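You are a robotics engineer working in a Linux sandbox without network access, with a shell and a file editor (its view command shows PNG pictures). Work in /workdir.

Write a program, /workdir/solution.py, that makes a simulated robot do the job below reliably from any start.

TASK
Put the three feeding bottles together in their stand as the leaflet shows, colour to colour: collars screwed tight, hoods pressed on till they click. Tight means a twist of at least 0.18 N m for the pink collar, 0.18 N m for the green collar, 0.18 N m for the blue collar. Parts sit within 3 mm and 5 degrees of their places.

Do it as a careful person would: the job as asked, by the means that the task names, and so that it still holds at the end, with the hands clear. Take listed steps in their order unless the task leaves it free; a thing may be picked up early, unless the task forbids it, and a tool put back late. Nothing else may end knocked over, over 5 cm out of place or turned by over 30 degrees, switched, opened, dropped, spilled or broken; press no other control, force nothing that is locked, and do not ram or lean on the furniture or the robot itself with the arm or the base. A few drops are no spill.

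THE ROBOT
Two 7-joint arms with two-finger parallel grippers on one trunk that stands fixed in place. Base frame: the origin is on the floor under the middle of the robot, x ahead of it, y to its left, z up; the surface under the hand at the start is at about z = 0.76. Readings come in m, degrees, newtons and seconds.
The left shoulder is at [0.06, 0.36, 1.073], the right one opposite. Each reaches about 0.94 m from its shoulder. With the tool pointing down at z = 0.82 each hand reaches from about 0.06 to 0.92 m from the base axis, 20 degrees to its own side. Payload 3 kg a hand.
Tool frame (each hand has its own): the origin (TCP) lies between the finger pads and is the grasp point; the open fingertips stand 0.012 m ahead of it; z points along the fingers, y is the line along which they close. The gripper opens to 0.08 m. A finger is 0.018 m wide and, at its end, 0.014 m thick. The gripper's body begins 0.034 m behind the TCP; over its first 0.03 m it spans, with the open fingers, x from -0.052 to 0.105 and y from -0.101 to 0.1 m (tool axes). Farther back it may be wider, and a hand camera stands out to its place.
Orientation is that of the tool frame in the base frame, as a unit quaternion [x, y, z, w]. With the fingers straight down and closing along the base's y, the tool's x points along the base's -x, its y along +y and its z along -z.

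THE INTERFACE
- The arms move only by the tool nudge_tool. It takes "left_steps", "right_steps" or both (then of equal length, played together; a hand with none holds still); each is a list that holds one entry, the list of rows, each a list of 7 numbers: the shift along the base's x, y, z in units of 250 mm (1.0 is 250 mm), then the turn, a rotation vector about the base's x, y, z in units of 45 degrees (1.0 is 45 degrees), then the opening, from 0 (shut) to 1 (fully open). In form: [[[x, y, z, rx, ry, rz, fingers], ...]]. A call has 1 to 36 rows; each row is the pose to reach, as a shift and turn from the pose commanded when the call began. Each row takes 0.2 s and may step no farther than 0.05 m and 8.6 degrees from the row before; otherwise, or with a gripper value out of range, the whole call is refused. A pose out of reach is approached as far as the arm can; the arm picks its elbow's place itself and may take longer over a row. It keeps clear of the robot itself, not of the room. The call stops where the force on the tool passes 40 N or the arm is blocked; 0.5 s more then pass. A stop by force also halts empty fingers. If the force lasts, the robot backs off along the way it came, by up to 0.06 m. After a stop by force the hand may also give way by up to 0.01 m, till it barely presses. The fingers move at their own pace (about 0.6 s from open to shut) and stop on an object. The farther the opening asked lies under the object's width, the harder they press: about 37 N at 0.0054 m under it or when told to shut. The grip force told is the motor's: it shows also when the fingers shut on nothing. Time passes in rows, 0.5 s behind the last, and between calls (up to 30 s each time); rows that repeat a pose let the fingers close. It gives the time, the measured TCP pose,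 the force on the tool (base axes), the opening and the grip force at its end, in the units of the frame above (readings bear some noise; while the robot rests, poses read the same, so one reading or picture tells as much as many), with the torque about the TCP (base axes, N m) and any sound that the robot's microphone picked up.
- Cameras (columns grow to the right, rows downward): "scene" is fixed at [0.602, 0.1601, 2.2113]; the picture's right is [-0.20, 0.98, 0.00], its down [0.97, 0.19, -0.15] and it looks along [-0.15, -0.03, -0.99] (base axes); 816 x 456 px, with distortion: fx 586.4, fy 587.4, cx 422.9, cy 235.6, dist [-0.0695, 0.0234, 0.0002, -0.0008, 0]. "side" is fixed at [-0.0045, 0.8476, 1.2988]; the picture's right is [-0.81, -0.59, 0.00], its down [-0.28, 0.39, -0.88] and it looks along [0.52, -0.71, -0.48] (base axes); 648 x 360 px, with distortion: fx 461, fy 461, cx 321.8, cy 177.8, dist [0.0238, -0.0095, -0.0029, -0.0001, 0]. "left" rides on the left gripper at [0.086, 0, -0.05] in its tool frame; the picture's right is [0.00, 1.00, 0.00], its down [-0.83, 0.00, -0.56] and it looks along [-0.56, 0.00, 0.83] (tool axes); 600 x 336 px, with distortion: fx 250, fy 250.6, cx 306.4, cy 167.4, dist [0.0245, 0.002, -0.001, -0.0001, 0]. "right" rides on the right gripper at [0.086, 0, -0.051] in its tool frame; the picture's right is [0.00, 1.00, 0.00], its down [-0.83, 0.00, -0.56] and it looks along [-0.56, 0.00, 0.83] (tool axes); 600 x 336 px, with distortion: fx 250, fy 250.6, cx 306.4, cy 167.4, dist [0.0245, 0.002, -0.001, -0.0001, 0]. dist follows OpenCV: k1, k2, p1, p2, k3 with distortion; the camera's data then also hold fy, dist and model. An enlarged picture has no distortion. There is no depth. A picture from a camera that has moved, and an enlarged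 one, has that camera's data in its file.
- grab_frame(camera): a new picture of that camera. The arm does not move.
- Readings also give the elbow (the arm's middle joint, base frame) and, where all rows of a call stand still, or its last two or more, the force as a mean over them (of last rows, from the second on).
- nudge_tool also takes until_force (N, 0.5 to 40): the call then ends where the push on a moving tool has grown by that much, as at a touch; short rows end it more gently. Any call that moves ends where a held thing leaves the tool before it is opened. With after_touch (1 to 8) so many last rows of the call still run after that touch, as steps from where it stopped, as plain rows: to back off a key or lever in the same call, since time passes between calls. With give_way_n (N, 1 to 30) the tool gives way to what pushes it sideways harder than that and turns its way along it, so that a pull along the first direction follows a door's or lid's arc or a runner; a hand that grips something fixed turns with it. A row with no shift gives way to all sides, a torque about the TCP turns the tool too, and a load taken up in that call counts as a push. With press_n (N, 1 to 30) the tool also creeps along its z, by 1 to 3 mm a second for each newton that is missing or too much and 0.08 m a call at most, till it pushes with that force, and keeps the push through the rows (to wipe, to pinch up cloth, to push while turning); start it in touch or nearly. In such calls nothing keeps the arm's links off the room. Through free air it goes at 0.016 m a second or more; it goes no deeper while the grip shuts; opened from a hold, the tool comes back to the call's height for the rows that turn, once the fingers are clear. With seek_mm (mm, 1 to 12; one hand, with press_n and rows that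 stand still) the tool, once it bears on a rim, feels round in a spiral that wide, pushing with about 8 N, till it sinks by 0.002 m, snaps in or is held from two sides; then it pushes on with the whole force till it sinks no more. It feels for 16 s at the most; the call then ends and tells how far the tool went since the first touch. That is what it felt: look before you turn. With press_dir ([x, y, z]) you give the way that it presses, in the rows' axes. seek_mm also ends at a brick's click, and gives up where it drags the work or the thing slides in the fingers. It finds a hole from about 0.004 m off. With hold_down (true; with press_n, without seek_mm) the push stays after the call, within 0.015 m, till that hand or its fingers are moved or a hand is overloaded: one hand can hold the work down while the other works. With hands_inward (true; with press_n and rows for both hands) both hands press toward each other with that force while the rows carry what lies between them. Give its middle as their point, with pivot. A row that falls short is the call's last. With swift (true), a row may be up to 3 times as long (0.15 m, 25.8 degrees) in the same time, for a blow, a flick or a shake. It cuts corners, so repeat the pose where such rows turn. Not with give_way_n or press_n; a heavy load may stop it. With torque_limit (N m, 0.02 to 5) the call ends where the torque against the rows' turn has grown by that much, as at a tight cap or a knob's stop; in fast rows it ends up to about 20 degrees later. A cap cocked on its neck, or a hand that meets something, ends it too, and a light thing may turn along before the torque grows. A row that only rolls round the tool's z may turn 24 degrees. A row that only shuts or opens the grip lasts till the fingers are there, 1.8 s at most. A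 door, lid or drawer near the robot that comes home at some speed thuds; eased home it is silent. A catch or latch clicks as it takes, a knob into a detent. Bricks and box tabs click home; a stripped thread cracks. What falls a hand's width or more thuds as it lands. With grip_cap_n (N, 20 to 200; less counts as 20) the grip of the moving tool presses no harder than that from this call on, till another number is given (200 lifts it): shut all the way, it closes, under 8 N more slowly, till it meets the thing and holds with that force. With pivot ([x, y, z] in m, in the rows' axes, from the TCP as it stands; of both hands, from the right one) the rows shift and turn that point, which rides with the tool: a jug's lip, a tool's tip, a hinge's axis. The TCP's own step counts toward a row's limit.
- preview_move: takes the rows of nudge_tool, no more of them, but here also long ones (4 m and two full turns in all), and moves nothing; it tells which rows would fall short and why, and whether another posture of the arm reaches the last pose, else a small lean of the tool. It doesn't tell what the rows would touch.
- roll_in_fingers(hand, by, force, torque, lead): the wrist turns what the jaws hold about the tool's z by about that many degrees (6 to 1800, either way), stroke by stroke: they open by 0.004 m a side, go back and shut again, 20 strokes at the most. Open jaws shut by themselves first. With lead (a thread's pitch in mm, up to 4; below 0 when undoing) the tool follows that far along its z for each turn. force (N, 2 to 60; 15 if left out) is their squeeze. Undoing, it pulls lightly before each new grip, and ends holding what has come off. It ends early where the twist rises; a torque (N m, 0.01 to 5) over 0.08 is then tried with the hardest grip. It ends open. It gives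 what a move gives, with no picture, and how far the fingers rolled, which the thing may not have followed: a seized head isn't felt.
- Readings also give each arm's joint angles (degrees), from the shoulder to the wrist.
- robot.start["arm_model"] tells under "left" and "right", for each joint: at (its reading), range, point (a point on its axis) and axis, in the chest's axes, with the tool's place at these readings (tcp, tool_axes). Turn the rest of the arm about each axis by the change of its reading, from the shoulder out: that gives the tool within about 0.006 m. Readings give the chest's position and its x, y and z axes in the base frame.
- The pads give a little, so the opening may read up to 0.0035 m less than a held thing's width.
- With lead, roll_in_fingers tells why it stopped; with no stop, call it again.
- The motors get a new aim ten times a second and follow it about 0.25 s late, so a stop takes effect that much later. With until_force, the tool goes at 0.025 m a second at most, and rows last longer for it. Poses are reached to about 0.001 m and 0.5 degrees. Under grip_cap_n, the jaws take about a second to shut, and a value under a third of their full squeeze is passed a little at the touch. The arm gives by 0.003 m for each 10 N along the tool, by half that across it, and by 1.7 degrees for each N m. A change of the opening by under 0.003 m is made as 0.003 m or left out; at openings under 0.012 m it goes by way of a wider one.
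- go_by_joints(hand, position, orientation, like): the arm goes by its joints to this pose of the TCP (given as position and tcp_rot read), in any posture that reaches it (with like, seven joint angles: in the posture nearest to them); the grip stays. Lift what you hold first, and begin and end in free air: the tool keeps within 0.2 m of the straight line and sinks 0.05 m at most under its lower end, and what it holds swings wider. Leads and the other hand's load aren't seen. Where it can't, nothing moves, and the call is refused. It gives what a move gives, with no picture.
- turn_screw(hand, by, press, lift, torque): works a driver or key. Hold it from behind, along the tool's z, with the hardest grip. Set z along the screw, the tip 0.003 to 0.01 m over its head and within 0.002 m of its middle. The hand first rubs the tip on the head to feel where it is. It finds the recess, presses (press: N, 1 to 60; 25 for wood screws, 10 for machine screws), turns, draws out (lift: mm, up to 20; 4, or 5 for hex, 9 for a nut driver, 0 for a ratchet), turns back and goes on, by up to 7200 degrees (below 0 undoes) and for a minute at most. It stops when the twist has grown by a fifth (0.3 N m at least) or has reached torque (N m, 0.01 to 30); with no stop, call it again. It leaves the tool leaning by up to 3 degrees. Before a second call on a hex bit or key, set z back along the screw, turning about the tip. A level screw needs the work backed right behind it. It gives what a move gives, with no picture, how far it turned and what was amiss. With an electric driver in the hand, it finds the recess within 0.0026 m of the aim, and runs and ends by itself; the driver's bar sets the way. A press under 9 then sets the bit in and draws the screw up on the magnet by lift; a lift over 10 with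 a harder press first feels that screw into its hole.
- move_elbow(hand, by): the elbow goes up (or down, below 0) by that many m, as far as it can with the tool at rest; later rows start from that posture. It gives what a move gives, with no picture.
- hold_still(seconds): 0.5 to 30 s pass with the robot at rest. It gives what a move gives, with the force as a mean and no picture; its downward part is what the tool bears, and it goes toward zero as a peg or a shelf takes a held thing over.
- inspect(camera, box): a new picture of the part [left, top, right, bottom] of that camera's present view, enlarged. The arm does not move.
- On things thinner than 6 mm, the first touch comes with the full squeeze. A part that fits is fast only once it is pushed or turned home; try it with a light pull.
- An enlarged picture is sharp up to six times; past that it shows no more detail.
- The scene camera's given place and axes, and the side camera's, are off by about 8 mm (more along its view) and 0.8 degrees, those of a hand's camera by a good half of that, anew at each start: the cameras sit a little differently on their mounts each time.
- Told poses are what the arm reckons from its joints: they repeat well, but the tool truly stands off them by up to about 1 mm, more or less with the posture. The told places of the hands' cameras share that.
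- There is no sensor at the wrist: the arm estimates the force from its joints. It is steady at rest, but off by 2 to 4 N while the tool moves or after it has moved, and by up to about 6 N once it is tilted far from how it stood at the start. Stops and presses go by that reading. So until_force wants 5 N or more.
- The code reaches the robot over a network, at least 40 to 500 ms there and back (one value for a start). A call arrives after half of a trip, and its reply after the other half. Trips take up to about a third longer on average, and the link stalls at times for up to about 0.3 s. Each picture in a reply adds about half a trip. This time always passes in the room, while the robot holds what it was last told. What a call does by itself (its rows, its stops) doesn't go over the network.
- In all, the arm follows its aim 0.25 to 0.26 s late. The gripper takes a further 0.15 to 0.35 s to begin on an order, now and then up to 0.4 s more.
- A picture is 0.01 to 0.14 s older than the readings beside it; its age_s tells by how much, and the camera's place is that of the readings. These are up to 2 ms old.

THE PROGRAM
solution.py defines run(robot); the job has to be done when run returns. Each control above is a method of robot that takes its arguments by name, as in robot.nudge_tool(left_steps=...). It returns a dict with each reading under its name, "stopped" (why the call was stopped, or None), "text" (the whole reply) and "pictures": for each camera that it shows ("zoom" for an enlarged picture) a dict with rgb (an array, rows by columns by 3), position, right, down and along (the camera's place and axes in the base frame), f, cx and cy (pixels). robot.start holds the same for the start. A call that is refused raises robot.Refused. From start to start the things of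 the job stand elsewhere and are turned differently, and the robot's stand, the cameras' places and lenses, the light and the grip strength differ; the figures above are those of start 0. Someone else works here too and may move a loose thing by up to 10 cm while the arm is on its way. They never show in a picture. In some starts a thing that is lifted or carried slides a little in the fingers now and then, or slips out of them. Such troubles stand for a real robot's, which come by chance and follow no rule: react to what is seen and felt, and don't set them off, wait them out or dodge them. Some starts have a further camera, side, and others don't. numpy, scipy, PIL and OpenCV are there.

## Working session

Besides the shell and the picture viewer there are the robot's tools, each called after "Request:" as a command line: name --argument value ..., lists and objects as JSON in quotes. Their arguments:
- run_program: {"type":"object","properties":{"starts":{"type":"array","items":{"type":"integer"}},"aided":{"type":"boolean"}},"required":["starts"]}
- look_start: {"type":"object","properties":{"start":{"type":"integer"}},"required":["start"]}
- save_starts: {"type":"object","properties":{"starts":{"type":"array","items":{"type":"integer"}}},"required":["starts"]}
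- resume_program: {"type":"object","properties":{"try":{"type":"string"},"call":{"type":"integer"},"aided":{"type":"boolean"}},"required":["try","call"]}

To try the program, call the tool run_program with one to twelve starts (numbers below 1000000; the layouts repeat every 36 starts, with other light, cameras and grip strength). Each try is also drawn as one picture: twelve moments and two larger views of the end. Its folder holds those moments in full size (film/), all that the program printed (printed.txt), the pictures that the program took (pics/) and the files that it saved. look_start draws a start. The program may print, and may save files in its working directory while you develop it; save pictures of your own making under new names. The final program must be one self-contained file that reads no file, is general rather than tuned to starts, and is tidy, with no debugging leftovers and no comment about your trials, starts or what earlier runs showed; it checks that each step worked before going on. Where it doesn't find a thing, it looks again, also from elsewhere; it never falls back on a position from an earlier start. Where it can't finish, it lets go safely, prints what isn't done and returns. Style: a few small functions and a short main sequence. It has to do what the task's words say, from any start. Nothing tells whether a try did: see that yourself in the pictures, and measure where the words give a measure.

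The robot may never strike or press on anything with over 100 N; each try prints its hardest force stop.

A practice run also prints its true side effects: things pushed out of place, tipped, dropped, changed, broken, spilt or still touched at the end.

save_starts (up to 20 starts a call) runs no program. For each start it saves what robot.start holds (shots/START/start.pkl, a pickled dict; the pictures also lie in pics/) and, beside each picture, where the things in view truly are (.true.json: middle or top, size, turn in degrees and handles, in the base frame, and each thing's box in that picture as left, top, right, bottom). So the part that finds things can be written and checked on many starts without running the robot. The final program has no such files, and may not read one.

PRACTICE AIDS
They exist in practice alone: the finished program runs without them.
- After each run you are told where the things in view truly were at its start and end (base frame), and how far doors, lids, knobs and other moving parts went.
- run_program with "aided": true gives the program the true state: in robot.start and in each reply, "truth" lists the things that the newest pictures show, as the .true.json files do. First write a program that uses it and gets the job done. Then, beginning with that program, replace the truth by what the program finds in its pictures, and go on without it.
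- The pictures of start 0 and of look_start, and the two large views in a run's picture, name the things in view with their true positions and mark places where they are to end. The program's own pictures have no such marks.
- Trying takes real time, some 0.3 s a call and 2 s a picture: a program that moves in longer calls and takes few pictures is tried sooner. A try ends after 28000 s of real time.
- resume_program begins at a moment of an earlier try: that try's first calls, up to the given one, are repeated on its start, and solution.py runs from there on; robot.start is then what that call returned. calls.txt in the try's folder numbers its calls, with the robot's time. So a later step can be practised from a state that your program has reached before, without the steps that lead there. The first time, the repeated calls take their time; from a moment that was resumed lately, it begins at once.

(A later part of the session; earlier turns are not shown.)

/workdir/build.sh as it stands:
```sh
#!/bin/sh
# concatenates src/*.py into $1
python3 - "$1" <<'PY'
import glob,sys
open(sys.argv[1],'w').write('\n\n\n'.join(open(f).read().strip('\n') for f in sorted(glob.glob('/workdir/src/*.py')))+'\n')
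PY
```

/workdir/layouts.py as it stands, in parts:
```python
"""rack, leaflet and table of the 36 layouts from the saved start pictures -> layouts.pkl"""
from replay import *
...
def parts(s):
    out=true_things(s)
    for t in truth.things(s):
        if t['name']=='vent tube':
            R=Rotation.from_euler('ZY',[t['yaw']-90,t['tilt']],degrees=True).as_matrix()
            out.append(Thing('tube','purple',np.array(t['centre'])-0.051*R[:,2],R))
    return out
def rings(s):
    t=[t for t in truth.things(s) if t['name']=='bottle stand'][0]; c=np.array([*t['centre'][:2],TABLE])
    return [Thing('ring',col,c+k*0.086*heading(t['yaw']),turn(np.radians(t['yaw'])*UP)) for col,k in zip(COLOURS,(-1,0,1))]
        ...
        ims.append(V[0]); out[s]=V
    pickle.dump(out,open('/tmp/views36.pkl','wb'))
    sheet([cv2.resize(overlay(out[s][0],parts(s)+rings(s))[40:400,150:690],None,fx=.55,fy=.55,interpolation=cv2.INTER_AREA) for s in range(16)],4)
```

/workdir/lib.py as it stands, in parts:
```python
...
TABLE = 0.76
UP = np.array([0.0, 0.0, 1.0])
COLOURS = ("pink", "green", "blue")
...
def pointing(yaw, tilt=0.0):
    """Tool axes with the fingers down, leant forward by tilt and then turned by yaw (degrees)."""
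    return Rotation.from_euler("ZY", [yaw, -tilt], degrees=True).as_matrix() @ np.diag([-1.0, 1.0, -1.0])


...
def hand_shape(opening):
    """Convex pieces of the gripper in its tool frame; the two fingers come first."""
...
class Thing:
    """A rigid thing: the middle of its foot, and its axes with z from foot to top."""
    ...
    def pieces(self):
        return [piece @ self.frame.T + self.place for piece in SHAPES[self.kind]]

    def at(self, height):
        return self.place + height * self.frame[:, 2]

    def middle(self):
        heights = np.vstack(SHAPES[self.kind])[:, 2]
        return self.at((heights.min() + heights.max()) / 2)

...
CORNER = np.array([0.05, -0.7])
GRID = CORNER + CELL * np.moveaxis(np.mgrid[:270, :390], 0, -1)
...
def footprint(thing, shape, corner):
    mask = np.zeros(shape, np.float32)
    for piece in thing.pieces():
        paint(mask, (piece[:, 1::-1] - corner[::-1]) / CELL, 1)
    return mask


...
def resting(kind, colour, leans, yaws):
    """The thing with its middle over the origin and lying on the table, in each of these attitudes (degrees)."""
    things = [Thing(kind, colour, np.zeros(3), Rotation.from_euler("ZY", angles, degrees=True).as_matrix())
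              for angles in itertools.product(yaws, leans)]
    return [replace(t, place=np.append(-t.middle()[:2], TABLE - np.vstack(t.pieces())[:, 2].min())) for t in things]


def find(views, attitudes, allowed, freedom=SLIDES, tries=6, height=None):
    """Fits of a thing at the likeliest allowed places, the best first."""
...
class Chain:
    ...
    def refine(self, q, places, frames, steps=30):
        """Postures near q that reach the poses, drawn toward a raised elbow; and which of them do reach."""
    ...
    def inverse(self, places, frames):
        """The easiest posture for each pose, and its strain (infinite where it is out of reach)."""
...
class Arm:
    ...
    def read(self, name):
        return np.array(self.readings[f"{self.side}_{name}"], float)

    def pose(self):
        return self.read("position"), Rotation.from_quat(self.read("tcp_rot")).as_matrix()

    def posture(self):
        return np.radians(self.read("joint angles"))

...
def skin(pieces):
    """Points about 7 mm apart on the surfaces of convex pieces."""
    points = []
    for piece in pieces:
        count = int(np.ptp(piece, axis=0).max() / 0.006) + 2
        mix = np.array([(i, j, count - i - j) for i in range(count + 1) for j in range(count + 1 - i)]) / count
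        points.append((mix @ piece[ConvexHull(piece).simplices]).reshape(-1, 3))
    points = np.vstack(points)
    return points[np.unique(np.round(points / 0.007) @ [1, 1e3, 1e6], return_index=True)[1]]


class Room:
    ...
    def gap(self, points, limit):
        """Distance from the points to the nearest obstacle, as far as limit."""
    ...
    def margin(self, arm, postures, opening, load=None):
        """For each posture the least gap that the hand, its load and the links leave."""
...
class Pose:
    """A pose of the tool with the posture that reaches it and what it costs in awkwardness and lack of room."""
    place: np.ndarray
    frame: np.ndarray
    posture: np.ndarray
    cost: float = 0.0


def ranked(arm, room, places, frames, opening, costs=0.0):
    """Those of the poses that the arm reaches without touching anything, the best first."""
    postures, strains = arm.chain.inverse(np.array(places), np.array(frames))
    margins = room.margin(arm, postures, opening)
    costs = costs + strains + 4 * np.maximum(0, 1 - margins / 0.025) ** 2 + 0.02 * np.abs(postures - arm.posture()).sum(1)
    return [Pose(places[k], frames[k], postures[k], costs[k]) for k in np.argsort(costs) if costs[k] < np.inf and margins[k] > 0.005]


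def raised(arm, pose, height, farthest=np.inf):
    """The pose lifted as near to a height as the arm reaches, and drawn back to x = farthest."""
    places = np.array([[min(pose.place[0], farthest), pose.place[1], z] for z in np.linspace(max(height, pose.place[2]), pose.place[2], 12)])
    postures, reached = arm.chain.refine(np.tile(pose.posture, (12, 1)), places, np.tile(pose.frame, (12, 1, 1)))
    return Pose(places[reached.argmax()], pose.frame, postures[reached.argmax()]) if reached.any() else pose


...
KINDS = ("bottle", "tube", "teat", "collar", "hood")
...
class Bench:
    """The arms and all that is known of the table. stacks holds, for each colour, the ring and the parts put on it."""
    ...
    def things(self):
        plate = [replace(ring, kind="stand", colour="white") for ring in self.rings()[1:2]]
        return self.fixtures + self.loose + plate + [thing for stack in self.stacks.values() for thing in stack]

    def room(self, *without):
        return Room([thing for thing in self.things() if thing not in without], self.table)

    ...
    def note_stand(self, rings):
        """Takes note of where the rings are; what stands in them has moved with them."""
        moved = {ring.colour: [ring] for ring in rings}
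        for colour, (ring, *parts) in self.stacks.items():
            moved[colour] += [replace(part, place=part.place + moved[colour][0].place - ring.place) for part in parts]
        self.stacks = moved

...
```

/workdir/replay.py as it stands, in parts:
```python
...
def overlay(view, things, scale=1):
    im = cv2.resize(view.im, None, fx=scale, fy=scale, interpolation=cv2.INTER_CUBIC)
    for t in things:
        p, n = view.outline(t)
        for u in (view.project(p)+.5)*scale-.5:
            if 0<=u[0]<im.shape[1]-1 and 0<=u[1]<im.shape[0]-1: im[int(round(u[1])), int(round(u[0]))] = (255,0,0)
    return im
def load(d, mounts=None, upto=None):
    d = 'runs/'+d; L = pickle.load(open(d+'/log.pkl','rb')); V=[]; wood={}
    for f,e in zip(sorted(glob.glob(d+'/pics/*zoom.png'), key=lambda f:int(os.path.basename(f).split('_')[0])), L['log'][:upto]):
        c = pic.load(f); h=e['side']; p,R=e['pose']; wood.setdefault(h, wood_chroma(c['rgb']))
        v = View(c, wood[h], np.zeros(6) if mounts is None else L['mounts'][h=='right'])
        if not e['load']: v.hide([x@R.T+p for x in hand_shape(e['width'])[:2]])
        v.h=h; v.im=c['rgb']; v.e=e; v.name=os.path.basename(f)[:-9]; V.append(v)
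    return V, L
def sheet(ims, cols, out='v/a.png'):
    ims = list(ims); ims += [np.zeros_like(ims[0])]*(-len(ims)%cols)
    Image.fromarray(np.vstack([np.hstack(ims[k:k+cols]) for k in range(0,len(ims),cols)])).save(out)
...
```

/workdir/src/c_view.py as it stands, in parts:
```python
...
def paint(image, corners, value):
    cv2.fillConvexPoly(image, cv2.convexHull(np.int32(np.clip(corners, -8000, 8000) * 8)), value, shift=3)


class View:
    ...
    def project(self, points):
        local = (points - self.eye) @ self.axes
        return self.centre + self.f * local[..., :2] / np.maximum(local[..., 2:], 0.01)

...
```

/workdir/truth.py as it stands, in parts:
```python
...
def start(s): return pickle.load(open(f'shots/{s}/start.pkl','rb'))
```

View /workdir/v/a.png

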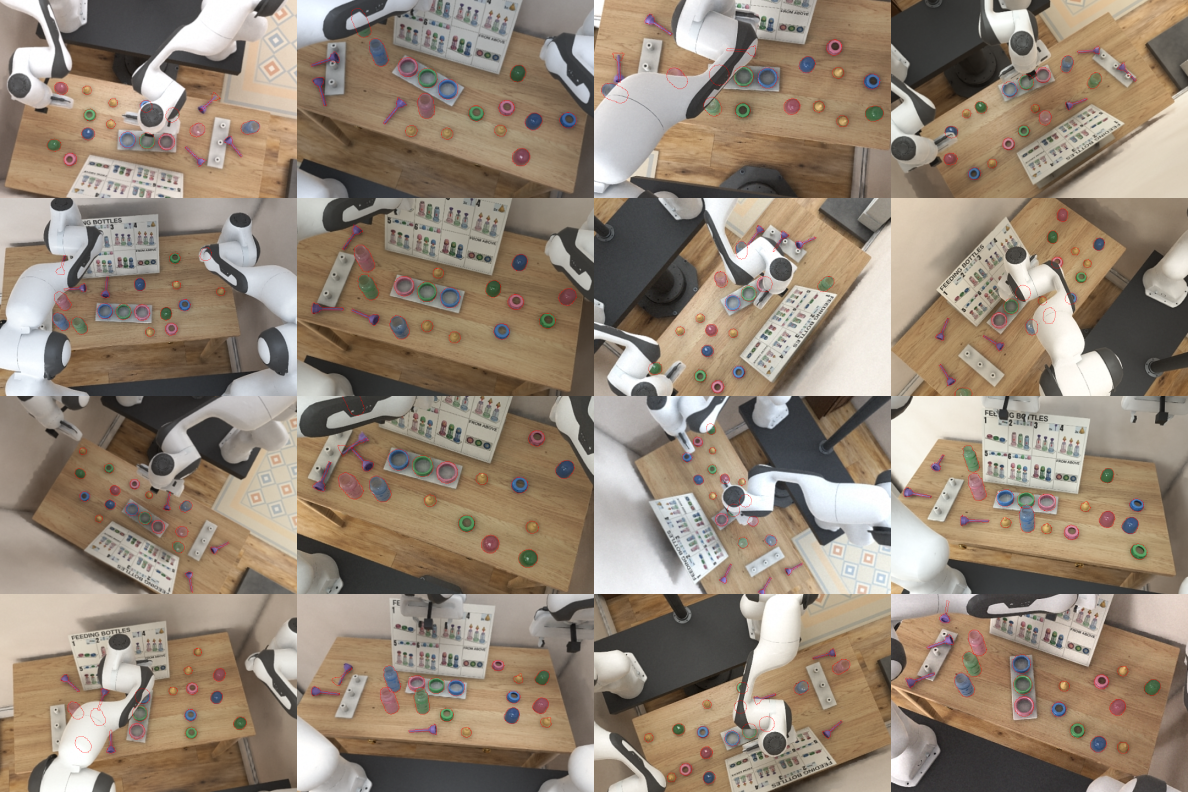

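```bash
cd /workdir && cat > layouts2.py <<'E'
from layouts import *
VV=pickle.load(open('/tmp/views36.pkl','rb')); out={}; ims=[]
for s,V in VV.items():
    P=parts(s); R=rings(s); c=R[1].place
    X,Y=GRID[...,0],GRID[...,1]
    lf=find(V,resting('leaflet','white',[0],range(-21,22,3)),(X>0.6)&(X<0.95)&(abs(Y-0.12)<0.2),height=TABLE+0.01)[:1]
    taken=footprint(replace(R[1],kind='stand'),X.shape,CORNER)+footprint(lf[0],X.shape,CORNER)
    rk=find(V,resting('rack','white',[0],range(0,180,6)),(taken==0)&(Y>0.25)&(Y<0.7)&(X>0.3)&(X<lf[0].place[0]+.05),height=TABLE+0.01)[:1]
    out[s]=dict(parts=[vars(t) for t in P],rings=[vars(t) for t in R],fix=[vars(t) for t in lf+rk])
    ims.append(cv2.resize(overlay(V[0],lf+rk,1)[40:400,150:690],None,fx=.37,fy=.37,interpolation=cv2.INTER_AREA))
    im=V[0].im.copy()
    for t in lf+rk: cv2.polylines(im,[cv2.convexHull(np.int32(V[0].project(t.pieces()[0])))],True,(255,0,0),3)
    ims[-1]=cv2.resize(im[40:400,150:690],None,fx=.37,fy=.37,interpolation=cv2.INTER_AREA)
pickle.dump(out,open('layouts.pkl','wb')); sheet(ims,6)
E
time python3 layouts2.py
```

```text
real	0m16.465s
user	0m14.918s
sys	0m1.965s
```

View /workdir/v/a.png

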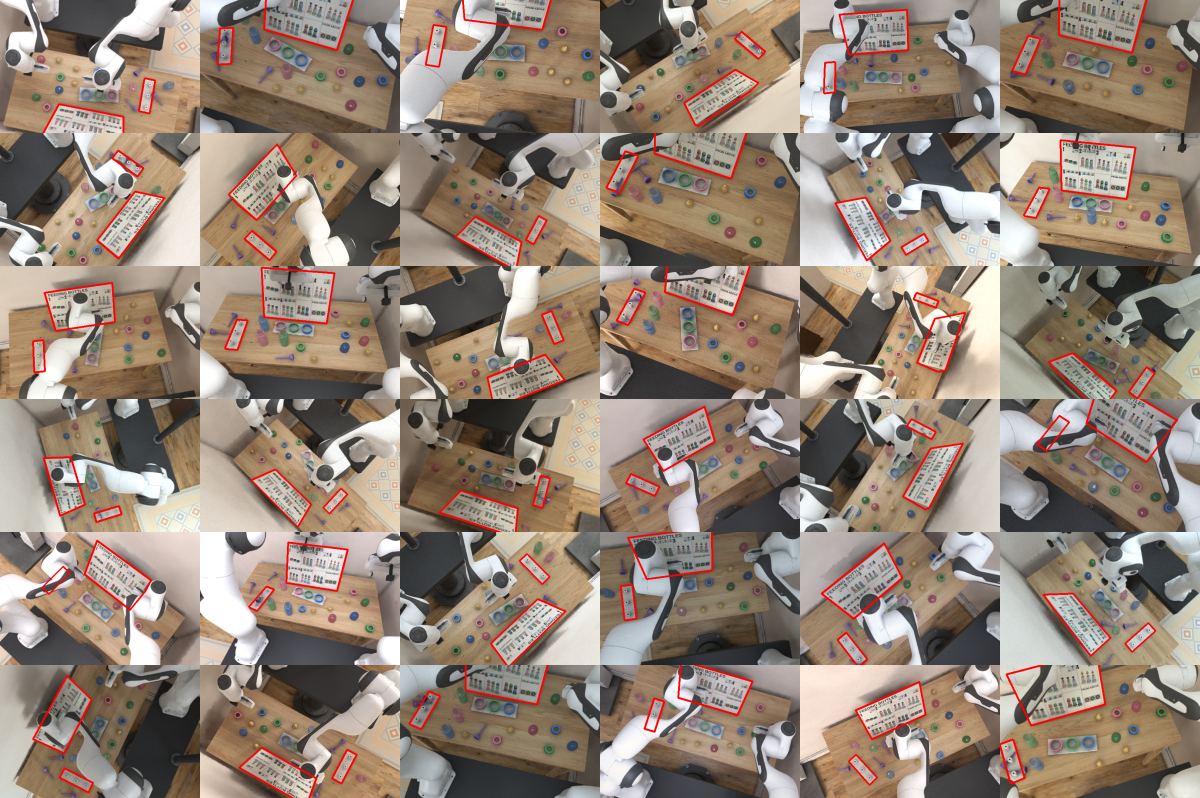

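```bash
cd /workdir && python3 - <<'E'
s=open('src/g_room.py').read()
old=s[s.index('def ranked'):s.index('def raised')]
new='''def ranked(arm, room, places, frames, opening, costs=0.0, rise=0.0):
    """Those of the poses that the arm reaches, and can rise from, without touching anything; the best first."""
    places, frames = np.array(places), np.array(frames)
    postures, strains = arm.chain.inverse(places, frames)
    usable = np.flatnonzero(strains < np.inf)
    if not len(usable):
        return []
    usable = usable[arm.chain.refine(postures[usable], places[usable] + rise * UP, frames[usable])[1]]
    margins = np.zeros(len(places))
    margins[usable] = room.margin(arm, postures[usable], opening)
    across = np.maximum(0, arm.inward * (places[:, 1] - 0.14) - 0.14)
    costs = costs + strains + 4 * np.maximum(0, 1 - margins / 0.025) ** 2 + 20 * across + 0.02 * np.abs(postures - arm.posture()).sum(1)
    return [Pose(places[k], frames[k], postures[k], costs[k], k) for k in np.argsort(costs) if margins[k] > 0.005]


'''
s=s.replace(old,new).replace("    cost: float = 0.0\n","    cost: float = 0.0\n    number: int = 0\n")
open('src/g_room.py','w').write(s)
E
cat > src/i_plan.py <<'E'
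@dataclass(frozen=True)
class Handling:
    """How a kind of part is gripped and where it belongs (m and N)."""
    tips: float  # the lowest height on the part to which the fingers may reach
    opening: float  # of the jaws before and after the grip
    width: float  # that the jaws read when they hold it
    squeeze: float
    seat: float  # height of its foot over the table when it is in place
    clear: float  # how far over that it is free of what it goes into
    drop: float = 0.0  # how far over its place it is let go


HANDLING = {"bottle": Handling(0.1, 0.062, 0.039, 30, 0.01, 0.022),
            "tube": Handling(0.0885, 0.056, 0.0375, 20, 0.025, 0.1, 0.013),
            "teat": Handling(0.01, 0.046, 0.021, 20, 0.122, 0.005),
            "collar": Handling(0.0125, 0.064, 0.0455, 200, 0.1135, 0.045),
            "hood": Handling(0.013, 0.07, 0.0525, 200, 0.125, 0.041)}
LEANS = (0, 15, -15, 30, -30, 40, -40, 50, -50, 60, -60, 70, -70, 80, -80, 90, -90)
YAWS = range(0, 360, 15)


def slant_cost(frames):
    """Cost of leaning the hand, forward or (far more) sideways."""
    return 2 * np.arccos(np.clip(-frames[:, 2, 2], -1, 1)) ** 2 + 15 * frames[:, 2, 1] ** 2


def grips(arm, room, part, leans, steep=0.7):
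    """For each lean of the hand against the part's axis, the best pose that grips the part."""
    how, aims = HANDLING[part.kind], np.array(list(itertools.product(YAWS, leans)))
    frames = part.frame @ np.array([pointing(*aim) for aim in aims])
    aims, frames = aims[-frames[:, 2, 2] > steep], frames[-frames[:, 2, 2] > steep]
    if not len(aims):
        return {}
    heights = how.tips + 0.008 * np.cos(np.radians(aims[:, 1:])) + 0.009 * np.abs(np.sin(np.radians(aims[:, 1:])))
    poses = ranked(arm, room, part.at(heights) - 0.004 * frames[:, :, 2], frames, how.opening, slant_cost(frames), max(0.06, how.clear + 0.015))
    return {aims[pose.number, 1]: pose for pose in poses[::-1]}


def destination(bench, part, colour):
    """The part as it is to stand on a stack."""
    return replace(part, place=np.append(bench.stacks[colour][-1].middle()[:2], TABLE + HANDLING[part.kind].seat), frame=np.eye(3))


def direct_ways(bench, part, colour):
    """Ways (cost, arm, grip) to take a part such that the same hand can put it on a stack, the best first."""
    goal, ways = destination(bench, part, colour), []
    goal.place = goal.place + HANDLING[part.kind].drop * UP
    here, there = bench.room(part), bench.room(part, *bench.stacks[colour])
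    for arm in bench.arms:
        picks = grips(arm, here, part, LEANS)
        seats = grips(arm, there, goal, list(picks), -0.1) if picks else {}
        ways += [(picks[lean].cost + seat.cost, arm, picks[lean]) for lean, seat in seats.items()]
    return sorted(ways, key=lambda way: way[0])
E
./build.sh lib.py
cat > offline.py <<'E'
from replay import *
import lib
LAY=pickle.load(open('layouts.pkl','rb'))
class Fake:
    class Refused(Exception): pass
    def __init__(s,n): s.start=truth.start(n)
def bench_of(n):
    b=Bench(Fake(n)); L=LAY[n]
    b.loose=[Thing(**t) for t in L['parts']]; b.fixtures=[Thing(**t) for t in L['fix']]
    b.note_stand([Thing(**t) for t in L['rings']])
    back=b.fixtures[0].place[0]+0.11
    b.table=(np.array([back-.55,-.42]),np.array([back,.68]))
    return b
if __name__=='__main__':
  for n in range(int(sys.argv[1]),int(sys.argv[2])):
    b=bench_of(n); t0=time.time(); line=''
    for kind in KINDS:
        todo=list(b.stacks); line+=' | '
        while todo:
            c=todo.pop(0)
            opts=[(w,p) for p in b.loose if p.kind==kind and (p.colour==c or p.colour not in COLOURS) for w in direct_ways(b,p,c)[:1]]
            if opts:
                (cost,arm,g),p=min(opts,key=lambda o:o[0][0])
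                lean=np.degrees(np.arccos(np.clip(-g.frame[:,2]@p.frame[:,2],-1,1)))
                line+='%s%.0f/%.1f '%(arm.side[0],lean,cost)
            else:
                p=[p for p in b.loose if p.kind==kind and (p.colour==c or p.colour not in COLOURS)][0]
                line+='XX(%s) '%''.join(a.side[0] for a in b.arms if grips(a,b.room(p),p,LEANS))
            b.loose.remove(p); b.stacks[c].append(destination(b,p,c))
    print(n,line,round(time.time()-t0),flush=True)
E
python3 - <<'E'
import pickle,sys
sys.path.insert(0,'/workdir')
import numpy as np
for d in ('019_start1','019_start15'):
    L=pickle.load(open(f'/workdir/runs/{d}/log.pkl','rb')); print(L['table'],[t['place'] for t in L['things'] if t['kind']=='leaflet'])
E
export OMP_NUM_THREADS=1 OPENBLAS_NUM_THREADS=1; (timeout 560 python3 offline.py 0 18 > /tmp/o1 2>&1 & timeout 560 python3 offline.py 18 36 > /tmp/o2 2>&1; wait); cat /tmp/o1 /tmp/o2
```

```text
(array([ 0.324, -0.404]), array([0.874, 0.696])) [array([0.75885181, 0.15093709, 0.76      ])]
(array([ 0.212, -0.456]), array([0.762, 0.644])) [array([0.64111523, 0.08416832, 0.76      ])]
0  | l0/0.1 r0/0.1 l0/0.1  | l60/4.1 XX() XX()  | r0/0.1 r0/0.2 r0/0.3  | r0/0.4 r0/0.1 l0/0.1  | r0/0.4 r0/0.1 r0/0.1  14
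1  | l0/0.1 l0/0.1 l0/0.1  | l60/3.0 XX() XX()  | l0/0.1 r0/0.1 r0/0.1  | r15/0.4 r0/0.1 r0/0.1  | r15/0.4 r15/0.4 r0/0.1  14
2  | l0/0.1 r0/0.1 l0/0.1  | l50/2.9 l50/3.8 XX()  | r0/0.1 r0/0.1 r0/0.1  | r0/0.1 l0/0.1 r0/0.1  | r0/0.1 r0/0.1 r0/0.1  15
3  | l0/0.1 l0/0.1 l0/0.1  | XX() XX() XX()  | r0/0.1 r0/0.1 r0/0.3  | r0/0.1 l0/0.1 r0/0.1  | r0/0.1 r0/0.1 r0/0.1  15
4  | l0/0.1 l0/0.4 l0/0.2  | l40/3.8 l90/8.8 XX()  | r0/0.1 r0/0.1 r15/0.5  | r0/0.1 r0/0.1 r0/0.1  | r0/0.1 r0/0.1 l15/0.4  14
5  | l0/0.1 l0/0.3 r0/0.1  | l40/3.2 l70/4.7 XX()  | l0/0.1 r0/0.1 XX()  | r0/0.1 r0/0.1 r0/0.1  | r0/0.1 r0/0.1 r0/0.1  14
6  | l0/0.1 l15/0.9 l0/0.3  | l40/3.9 XX() XX()  | l0/0.1 r0/0.1 r0/0.1  | r15/0.5 r0/0.1 r15/1.4  | r15/0.5 r0/0.2 r0/0.1  14
7  | l0/0.2 l0/0.1 r0/0.1  | l50/2.9 l50/3.2 l70/3.7  | r0/0.3 r0/0.4 r15/0.4  | r0/0.3 r0/0.2 r0/0.1  | r15/0.5 r0/0.1 r15/0.5  16
8  | l0/0.1 l0/0.1 l0/0.1  | l80/4.7 XX() XX()  | l0/0.1 r0/0.1 r0/0.1  | r15/0.4 r0/0.1 r0/0.1  | r15/0.4 r0/0.1 r0/0.1  15
9  | l15/0.7 l0/0.1 r0/0.1  | l70/4.9 l90/9.4 XX()  | r0/0.1 r0/0.2 r15/0.4  | r15/0.9 r0/0.1 r0/0.1  | r0/0.3 r15/0.7 r0/0.1  15
10  | l0/0.0 l0/0.0 l0/0.3  | l50/2.9 l50/3.3 XX()  | r0/0.1 r0/0.1 r0/0.2  | r0/0.1 r0/0.1 r0/0.1  | r0/0.1 r15/0.8 r0/0.1  17
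11  | l0/0.2 l0/0.1 r0/0.1  | l50/2.8 l50/3.3 r80/7.0  | r0/0.1 r0/0.1 r0/0.1  | r0/0.1 r0/1.2 r0/0.1  | r0/0.2 r15/0.6 r15/0.4  18
12  | l0/0.1 l0/0.0 l0/0.2  | r60/3.1 l90/8.8 XX()  | r0/0.1 r0/0.1 r0/0.2  | r0/0.1 r0/0.1 r0/0.1  | r0/0.1 r0/0.2 r0/0.1  16
13  | r0/0.1 r0/0.1 l0/0.1  | l50/2.9 l50/3.0 l60/4.8  | r0/0.1 r0/0.2 r0/1.8  | r15/0.6 l0/0.1 r0/0.1  | r0/0.4 r0/0.1 r15/0.5  18
14  | l0/0.2 r0/0.1 l15/0.5  | l50/2.9 XX() XX()  | r0/0.1 r0/0.2 r15/1.2  | r0/0.1 r0/0.1 r0/0.1  | r0/0.1 r15/0.5 r0/0.1  17
15  | l0/0.2 r0/0.1 r0/0.1  | l70/3.6 XX() XX()  | r0/0.1 r0/0.1 r15/1.4  | r0/0.1 r15/0.6 r0/0.1  | r0/0.2 r0/0.1 r0/1.2  17
16  | r0/0.4 l30/1.4 l30/1.3  | l60/3.9 XX(r) XX()  | r0/0.1 r0/0.1 r0/0.2  | r0/0.1 r0/0.2 r0/0.1  | r0/0.3 r15/0.7 r0/0.1  17
17  | l0/0.1 l0/0.1 r0/0.1  | l50/4.5 l90/6.4 XX()  | r0/0.1 r0/0.1 r0/0.2  | l0/0.1 r0/0.1 r0/0.1  | r0/0.1 r0/0.1 r0/0.1  17
18  | r0/0.1 l0/0.1 l15/0.7  | l50/2.9 l50/3.4 XX()  | r0/0.1 r0/0.1 r0/0.1  | r0/0.1 r15/1.1 r0/0.1  | r0/0.1 r0/0.3 r0/0.1  15
19  | l0/0.1 l0/0.1 l15/0.4  | l50/2.9 l60/3.1 l60/4.0  | l0/0.1 r0/0.1 l0/0.1  | r0/0.1 r0/0.2 r0/0.1  | r0/0.1 r0/0.2 r0/0.1  15
20  | l15/0.6 l0/0.1 l0/0.1  | l60/3.4 l60/4.8 XX()  | l0/0.1 r0/0.1 l0/1.0  | r15/0.5 r0/0.2 l0/0.1  | r15/0.4 r0/0.1 r0/0.1  14
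21  | l0/0.1 l0/0.1 l0/0.5  | l50/2.9 l50/4.0 r70/3.8  | l0/0.1 r0/0.1 l15/0.9  | r0/0.1 r0/0.1 r0/0.1  | r0/0.1 r15/0.7 r0/0.1  15
22  | l0/0.1 l0/0.0 l0/0.1  | l50/2.9 l50/3.1 l50/3.1  | l0/0.1 r0/0.1 r0/0.1  | r15/0.4 r0/0.1 r0/0.1  | r15/0.4 r0/0.1 r40/2.7  15
23  | l0/0.2 l30/1.6 r0/0.1  | r50/3.0 l40/3.4 XX()  | r0/0.1 r15/0.6 l15/2.2  | r0/0.1 r0/0.1 r0/0.3  | r15/0.6 r0/0.2 r0/0.1  14
24  | l0/0.1 l30/1.6 l15/0.7  | l50/3.0 r50/3.0 XX()  | r0/0.1 r0/0.1 l15/2.0  | r0/0.1 r0/0.1 r0/0.1  | r0/1.8 r15/0.7 r0/0.1  14
25  | l0/0.1 r0/1.0 r0/0.1  | l50/2.8 l80/6.3 l70/6.0  | r0/0.1 r0/0.2 r0/0.4  | r0/0.1 r15/1.2 r0/0.1  | r0/0.4 r0/0.1 r15/0.6  16
26  | l0/0.1 l0/0.1 l0/0.1  | l60/3.3 l50/3.2 XX()  | l0/0.1 l0/0.1 r0/0.2  | l0/0.8 r0/0.2 r0/0.1  | r30/1.5 r0/0.2 r0/0.1  15
27  | l0/0.1 l0/0.1 l0/0.1  | l50/3.0 l80/5.2 XX()  | l0/0.1 r0/0.1 r0/0.1  | r15/0.4 r0/0.2 r0/0.1  | r15/0.4 r0/0.1 r0/0.1  15
28  | l0/0.1 l0/0.1 l0/0.2  | l50/3.1 l70/5.6 XX()  | l0/0.1 r0/0.1 r0/0.1  | l0/0.1 r0/0.1 r0/0.1  | r0/0.1 r0/0.1 r30/3.8  16
29  | r0/0.1 l0/0.1 r0/0.1  | XX() XX() XX()  | r0/0.1 r0/0.1 r0/0.5  | r0/0.1 r0/0.1 l0/0.1  | r0/0.1 r0/0.3 r0/0.1  17
30  | r0/1.0 r0/0.1 l0/0.1  | l70/3.4 l50/4.9 XX()  | r0/0.1 r0/0.1 XX()  | r0/0.1 r0/0.1 r0/0.2  | r15/1.2 r15/0.7 r0/0.1  17
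31  | l0/0.1 l0/0.1 r0/0.1  | l60/3.4 l50/4.8 XX()  | l0/0.1 r0/0.1 r15/0.9  | r0/0.1 r0/0.1 r0/0.1  | r0/0.3 r0/0.1 r0/0.1  17
32  | l15/0.6 l0/0.1 r0/1.6  | r80/6.2 XX() l70/5.1  | l0/0.1 r0/0.1 r0/0.1  | r0/0.1 r15/0.7 r0/0.2  | r0/0.1 r0/0.1 r15/0.7  17
33  | l0/0.1 l0/0.1 r0/0.1  | r50/3.0 l80/5.6 XX()  | l0/0.1 r0/0.1 r0/0.1  | r0/0.1 r0/0.2 r0/0.1  | r0/0.1 r0/0.1 r0/0.2  17
34  | l0/0.1 l0/0.1 l30/1.3  | l60/3.0 l50/3.8 l70/4.0  | r0/0.1 r0/0.6 XX()  | r0/0.1 r0/0.1 r0/0.1  | r0/0.1 r15/0.7 r0/0.1  16
35  | l15/0.9 l0/0.1 r0/0.1  | l40/3.1 l50/5.2 XX()  | r0/0.1 r0/0.1 r15/0.9  | r0/0.1 r15/0.9 r0/0.3  | r0/0.1 r0/0.2 r0/0.1  17
```

```bash
cd /workdir && cat > t7.py <<'E'
from offline import *
def topmap(b, marks, y0=-0.1,y1=0.72,x0=0.2,x1=0.85,S=480):
    im=np.full((int((x1-x0)*S),int((y1-y0)*S),3),(200,170,120),np.uint8)
    col=dict(pink=(240,120,160),green=(60,170,80),blue=(60,110,220),purple=(130,40,170),amber=(240,200,40),white=(240,240,240))
    px=lambda P: np.c_[(y1-P[:,1])*S,(x1-P[:,0])*S]
    for t in sorted(b.things(),key=lambda t:(t.colour!='white',t.kind=='tube')):
        for k,p in enumerate(t.pieces()): paint(im,px(p),col[t.colour] if not(t.kind=='rack' and k) else (120,120,120))
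    for p,txt in marks: cv2.putText(im,txt,tuple(np.int32(px(p[None])[0])+[8,0]),0,.45,(0,0,0),1,cv2.LINE_AA)
    return im
if __name__=='__main__':
  ims=[]
  for n in [0,1,3,5,6,8,14,15,16,29,30,34]:
    b=bench_of(n)
    for c in list(b.stacks):
        p=[p for p in b.loose if p.kind=='bottle' and p.colour==c][0]; b.loose.remove(p); b.stacks[c].append(destination(b,p,c))
    marks=[(np.array([.83,.7,0]),str(n))]
    for p in b.loose:
        if p.kind in('tube',):
            how=HANDLING[p.kind]; aims=np.array(list(itertools.product(YAWS,LEANS))); F=p.frame@np.array([pointing(*a) for a in aims]); k=-F[:,2,2]>.7; aims,F=aims[k],F[k]
            h=how.tips+0.008*np.cos(np.radians(aims[:,1:]))+0.009*np.abs(np.sin(np.radians(aims[:,1:]))); P=p.at(h)-.004*F[:,:,2]
            q,st=b.arms[0].chain.inverse(P,F); room=b.room(p)
            g=room.gap(skin(hand_shape(how.opening))@F.transpose(0,2,1)+P[:,None],.04).min(1)
            gf=room.gap(skin(hand_shape(how.opening)[:2])@F.transpose(0,2,1)+P[:,None],.04).min(1)
            marks.append((p.at(.1),'%.0f/%.0f/%.0f'%(1000*gf.max(),1000*g.max(),1000*g[st<np.inf].max(initial=-.001))))
    ims.append(topmap(b,marks))
  sheet(ims,3)
E
python3 t7.py
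```

```text
(no output)
```

View /workdir/v/a.png

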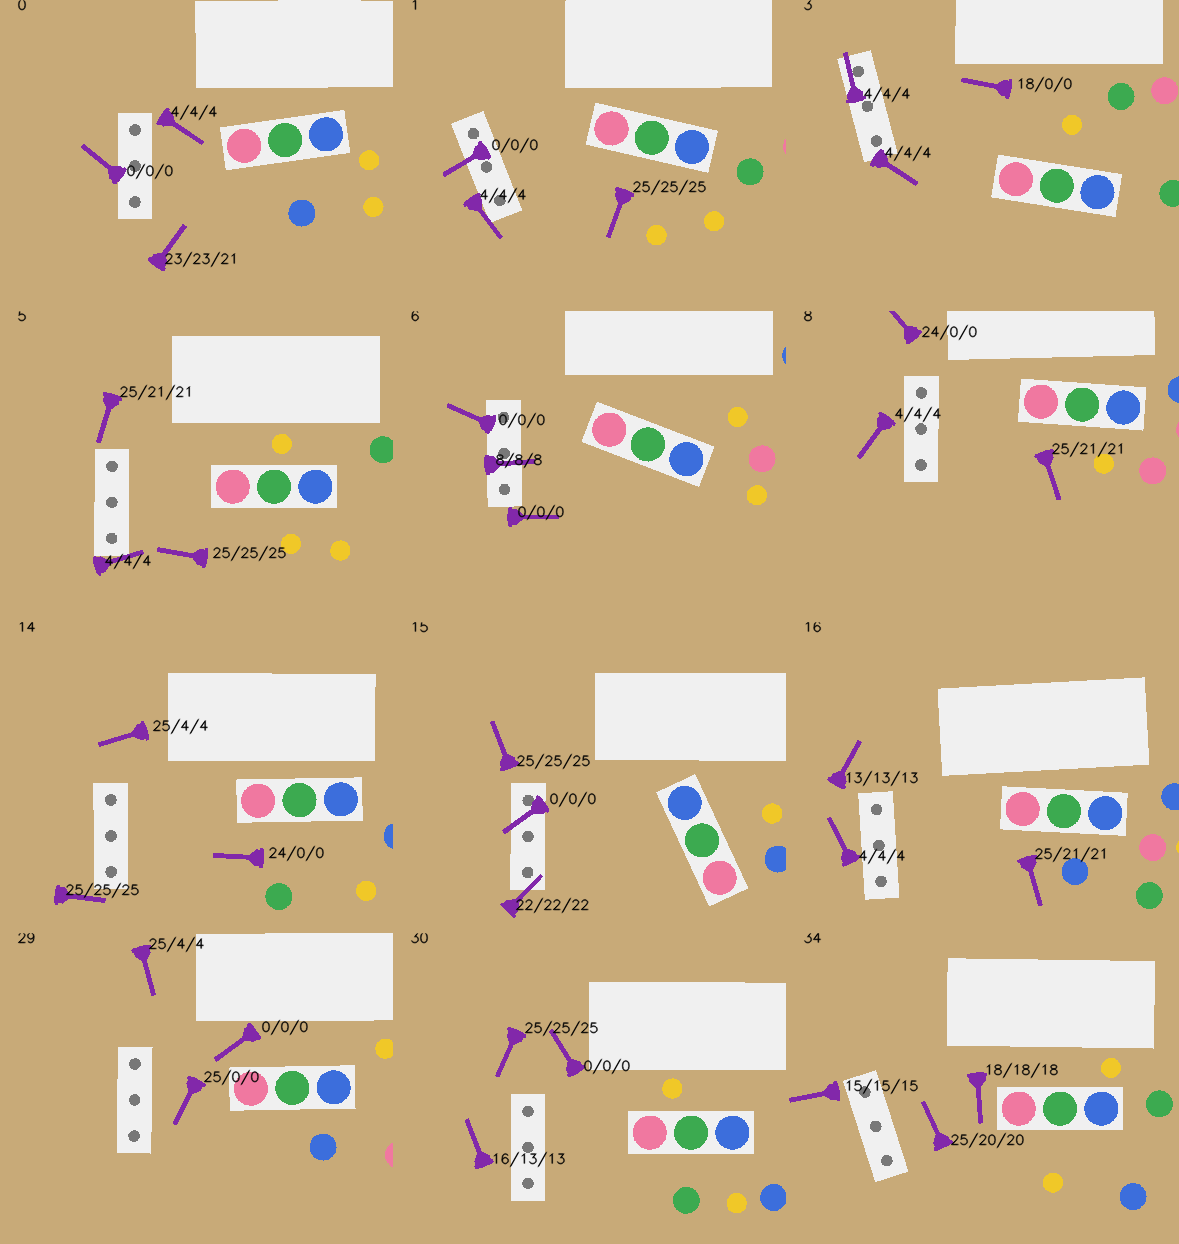

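```bash
cd /workdir && python3 - <<'E'
s=open('src/g_room.py').read()
s=s.replace("Pose(places[k], frames[k], postures[k], costs[k], k) for k in np.argsort(costs) if margins[k] > 0.005","Pose(places[k], frames[k], postures[k], opening, costs[k], k) for k in np.argsort(costs) if margins[k] > 0.003")
s=s.replace("    cost: float = 0.0\n    number: int = 0\n","    opening: float = 0.08\n    cost: float = 0.0\n    number: int = 0\n")
s=s.replace("4 * np.maximum(0, 1 - margins / 0.025) ** 2","5 * np.maximum(0, 1 - margins / 0.022) ** 3")
s=s.replace("    return points[np.unique(np.round(points / 0.007) @ [1, 1e3, 1e6], return_index=True)[1]]","    return np.vstack([points[np.unique(np.round(points / 0.007) @ [1, 1e3, 1e6], return_index=True)[1]], *pieces[:2]])")
open('src/g_room.py','w').write(s)
s=open('src/i_plan.py').read()
s=s[:s.index('def destination')].replace("LEANS = (0, 15, -15, 30, -30, 40, -40, 50, -50, 60, -60, 70, -70, 80, -80, 90, -90)","LEANS = (0, 15, -15, 30, -30, 40, -40, 50, -50, 60, -60, 70, -70)").replace("0.0885, 0.056,","0.0885, 0.054,")
s+='''def stem_grips(arm, room, tube):
    """Poses that grip a lying tube by its stem; jaws that stand askew turn it as they shut."""
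    azimuth, poses = np.degrees(np.arctan2(*tube.frame[1::-1, 2])), []
    for skew, opening in ((0, 0.026), (30, 0.036), (55, 0.054)):
        aims = np.array(list(itertools.product({skew, -skew, 180 + skew, 180 - skew}, (0, 20, -20, 35, -35), (0.058, 0.045, 0.032, 0.02), (0.005, 0.009))))
        frames = np.array([pointing(azimuth + yaw, tilt) for yaw, tilt in aims[:, :2]])
        costs = slant_cost(frames) + skew / 15 + 30 * (0.058 - aims[:, 2]) + 400 * (aims[:, 3] - 0.005)
        poses += ranked(arm, room, tube.at(aims[:, 2:3]) - aims[:, 3:] * frames[:, :, 2], frames, opening, costs, 0.06)[:1]
    return poses


def destination(bench, part, colour):
    """The part as it is to stand on a stack."""
    return replace(part, place=np.append(bench.stacks[colour][-1].middle()[:2], TABLE + HANDLING[part.kind].seat), frame=np.eye(3))


def any_ways(bench, part, room):
    """Ways (cost, arm, grip) to take a part at all, the best first."""
    ways = [(pose.cost, arm, pose) for arm in bench.arms for pose in grips(arm, room, part, LEANS).values()]
    if part.kind == "tube":
        ways += [(pose.cost, arm, pose) for arm in bench.arms for pose in stem_grips(arm, room, part)]
    return sorted(ways, key=lambda way: way[0])


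def direct_ways(bench, part, colour):
    """Ways (cost, arm, grip) to take a part such that the same hand can put it on a stack, the best first."""
    goal, ways = destination(bench, part, colour), []
    goal.place = goal.place + HANDLING[part.kind].drop * UP
    here, there = bench.room(part), bench.room(part, *bench.stacks[colour])
    for arm in bench.arms:
        picks = grips(arm, here, part, LEANS)
        seats = grips(arm, there, goal, list(picks), 0.3) if picks else {}
        ways += [(picks[lean].cost + seat.cost, arm, picks[lean]) for lean, seat in seats.items()]
    return sorted(ways, key=lambda way: way[0])
'''
open('src/i_plan.py','w').write(s)
E
./build.sh lib.py
cat > t8.py <<'E'
from offline import *
for n in range(int(sys.argv[1]),int(sys.argv[2])):
    b=bench_of(n); b0=bench_of(n); line=''; t0=time.time()
    for c in list(b.stacks):
        p=[p for p in b.loose if p.kind=='bottle' and p.colour==c][0]; b.loose.remove(p); b.stacks[c].append(destination(b,p,c))
    for p in b.loose:
        if p.kind!='tube': continue
        d=direct_ways(b,p,'green')
        if d and d[0][0]<5: line+=' d%.1f'%d[0][0]; continue
        a=any_ways(b,p,b.room(p))
        line+=' a%.1f(%d)'%(a[0][0],a[0][2].opening*1000) if a else ' a--'
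        if not a or a[0][0]>3:
            p0=[x for x in b0.loose if np.allclose(x.place,p.place)][0]
            a=any_ways(b0,p0,b0.room(p0)); line+='[%.1f'%a[0][0] if a else '[--'
            a=any_ways(b0,p0,b0.room(*b0.loose)); line+=' %.1f]'%a[0][0] if a else ' --]'
    print(n,line,round(time.time()-t0),flush=True)
E
export OMP_NUM_THREADS=1 OPENBLAS_NUM_THREADS=1; (timeout 560 python3 t8.py 0 18 > /tmp/o1 2>&1 & timeout 560 python3 t8.py 18 36 > /tmp/o2 2>&1; wait); cat /tmp/o1 /tmp/o2
```

```text
0  a0.9(26) d3.7 a1.0(26) 3
1  a6.1(26)[6.1 6.1] a3.1(26)[3.1 3.1] d2.8 8
2  d3.2 a--[4.7 4.7] d2.4 5
3  a4.8(36)[4.8 4.8] a0.7(26) a4.7(54)[6.1 4.7] 8
4  d2.9 a2.8(26) a4.2(36)[5.3 4.2] 5
5  a3.3(54)[3.3 3.3] d2.6 d3.8 4
6  a0.6(26) a1.5(26) d3.3 3
7  d4.2 d2.7 d2.5 1
8  a1.0(26) a2.6(26) a1.0(26) 4
9  d4.5 a1.0(26) a3.4(26)[3.4 3.4] 5
10  d2.4 a2.9(54) d2.7 2
11  d2.9 a2.3(26) d2.4 2
12  d2.5 a4.3(36)[4.3 4.3] a1.0(26) 5
13  d2.5 d2.4 d4.4 1
14  d2.4 a1.0(26) a3.0(36)[1.5 0.2] 6
15  a5.5(26)[5.5 5.5] d3.4 a4.9(36)[4.9 4.9] 7
16  a1.0(26) d3.3 a1.0(26) 3
17  a1.0(26) a2.5(26) d4.1 3
18  d2.9 a7.3(54)[7.3 7.3] d2.4 4
19  d3.4 d2.6 d2.4 1
20  a2.9(54) d2.9 d4.1 2
21  d3.4 d3.5 d2.5 1
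22  d2.6 d2.5 d2.6 1
23  a3.3(36)[0.1 0.1] d2.5 d2.8 5
24  d2.6 d2.6 d4.8 2
25  a2.2(54) d2.3 a1.0(26) 3
26  a6.0(54)[6.0 6.0] d3.5 d3.0 4
27  d4.3 a4.7(54)[0.6 0.6] d2.6 4
28  d4.8 a3.1(54)[3.1 3.1] d2.6 4
29  a5.3(36)[5.3 5.3] a3.0(36)[-- 3.0] a1.0(26) 8
30  a5.9(36)[5.9 5.9] d3.7 d4.2 4
31  d4.2 d3.2 a6.1(54)[6.1 6.1] 4
32  d4.4 a3.0(54)[3.0 3.0] a0.7(26) 5
33  a--[4.7 4.7] d2.6 d4.8 5
34  d2.7 d3.4 d4.0 1
35  d2.5 d4.8 a7.2(36)[7.2 3.2] 4
```

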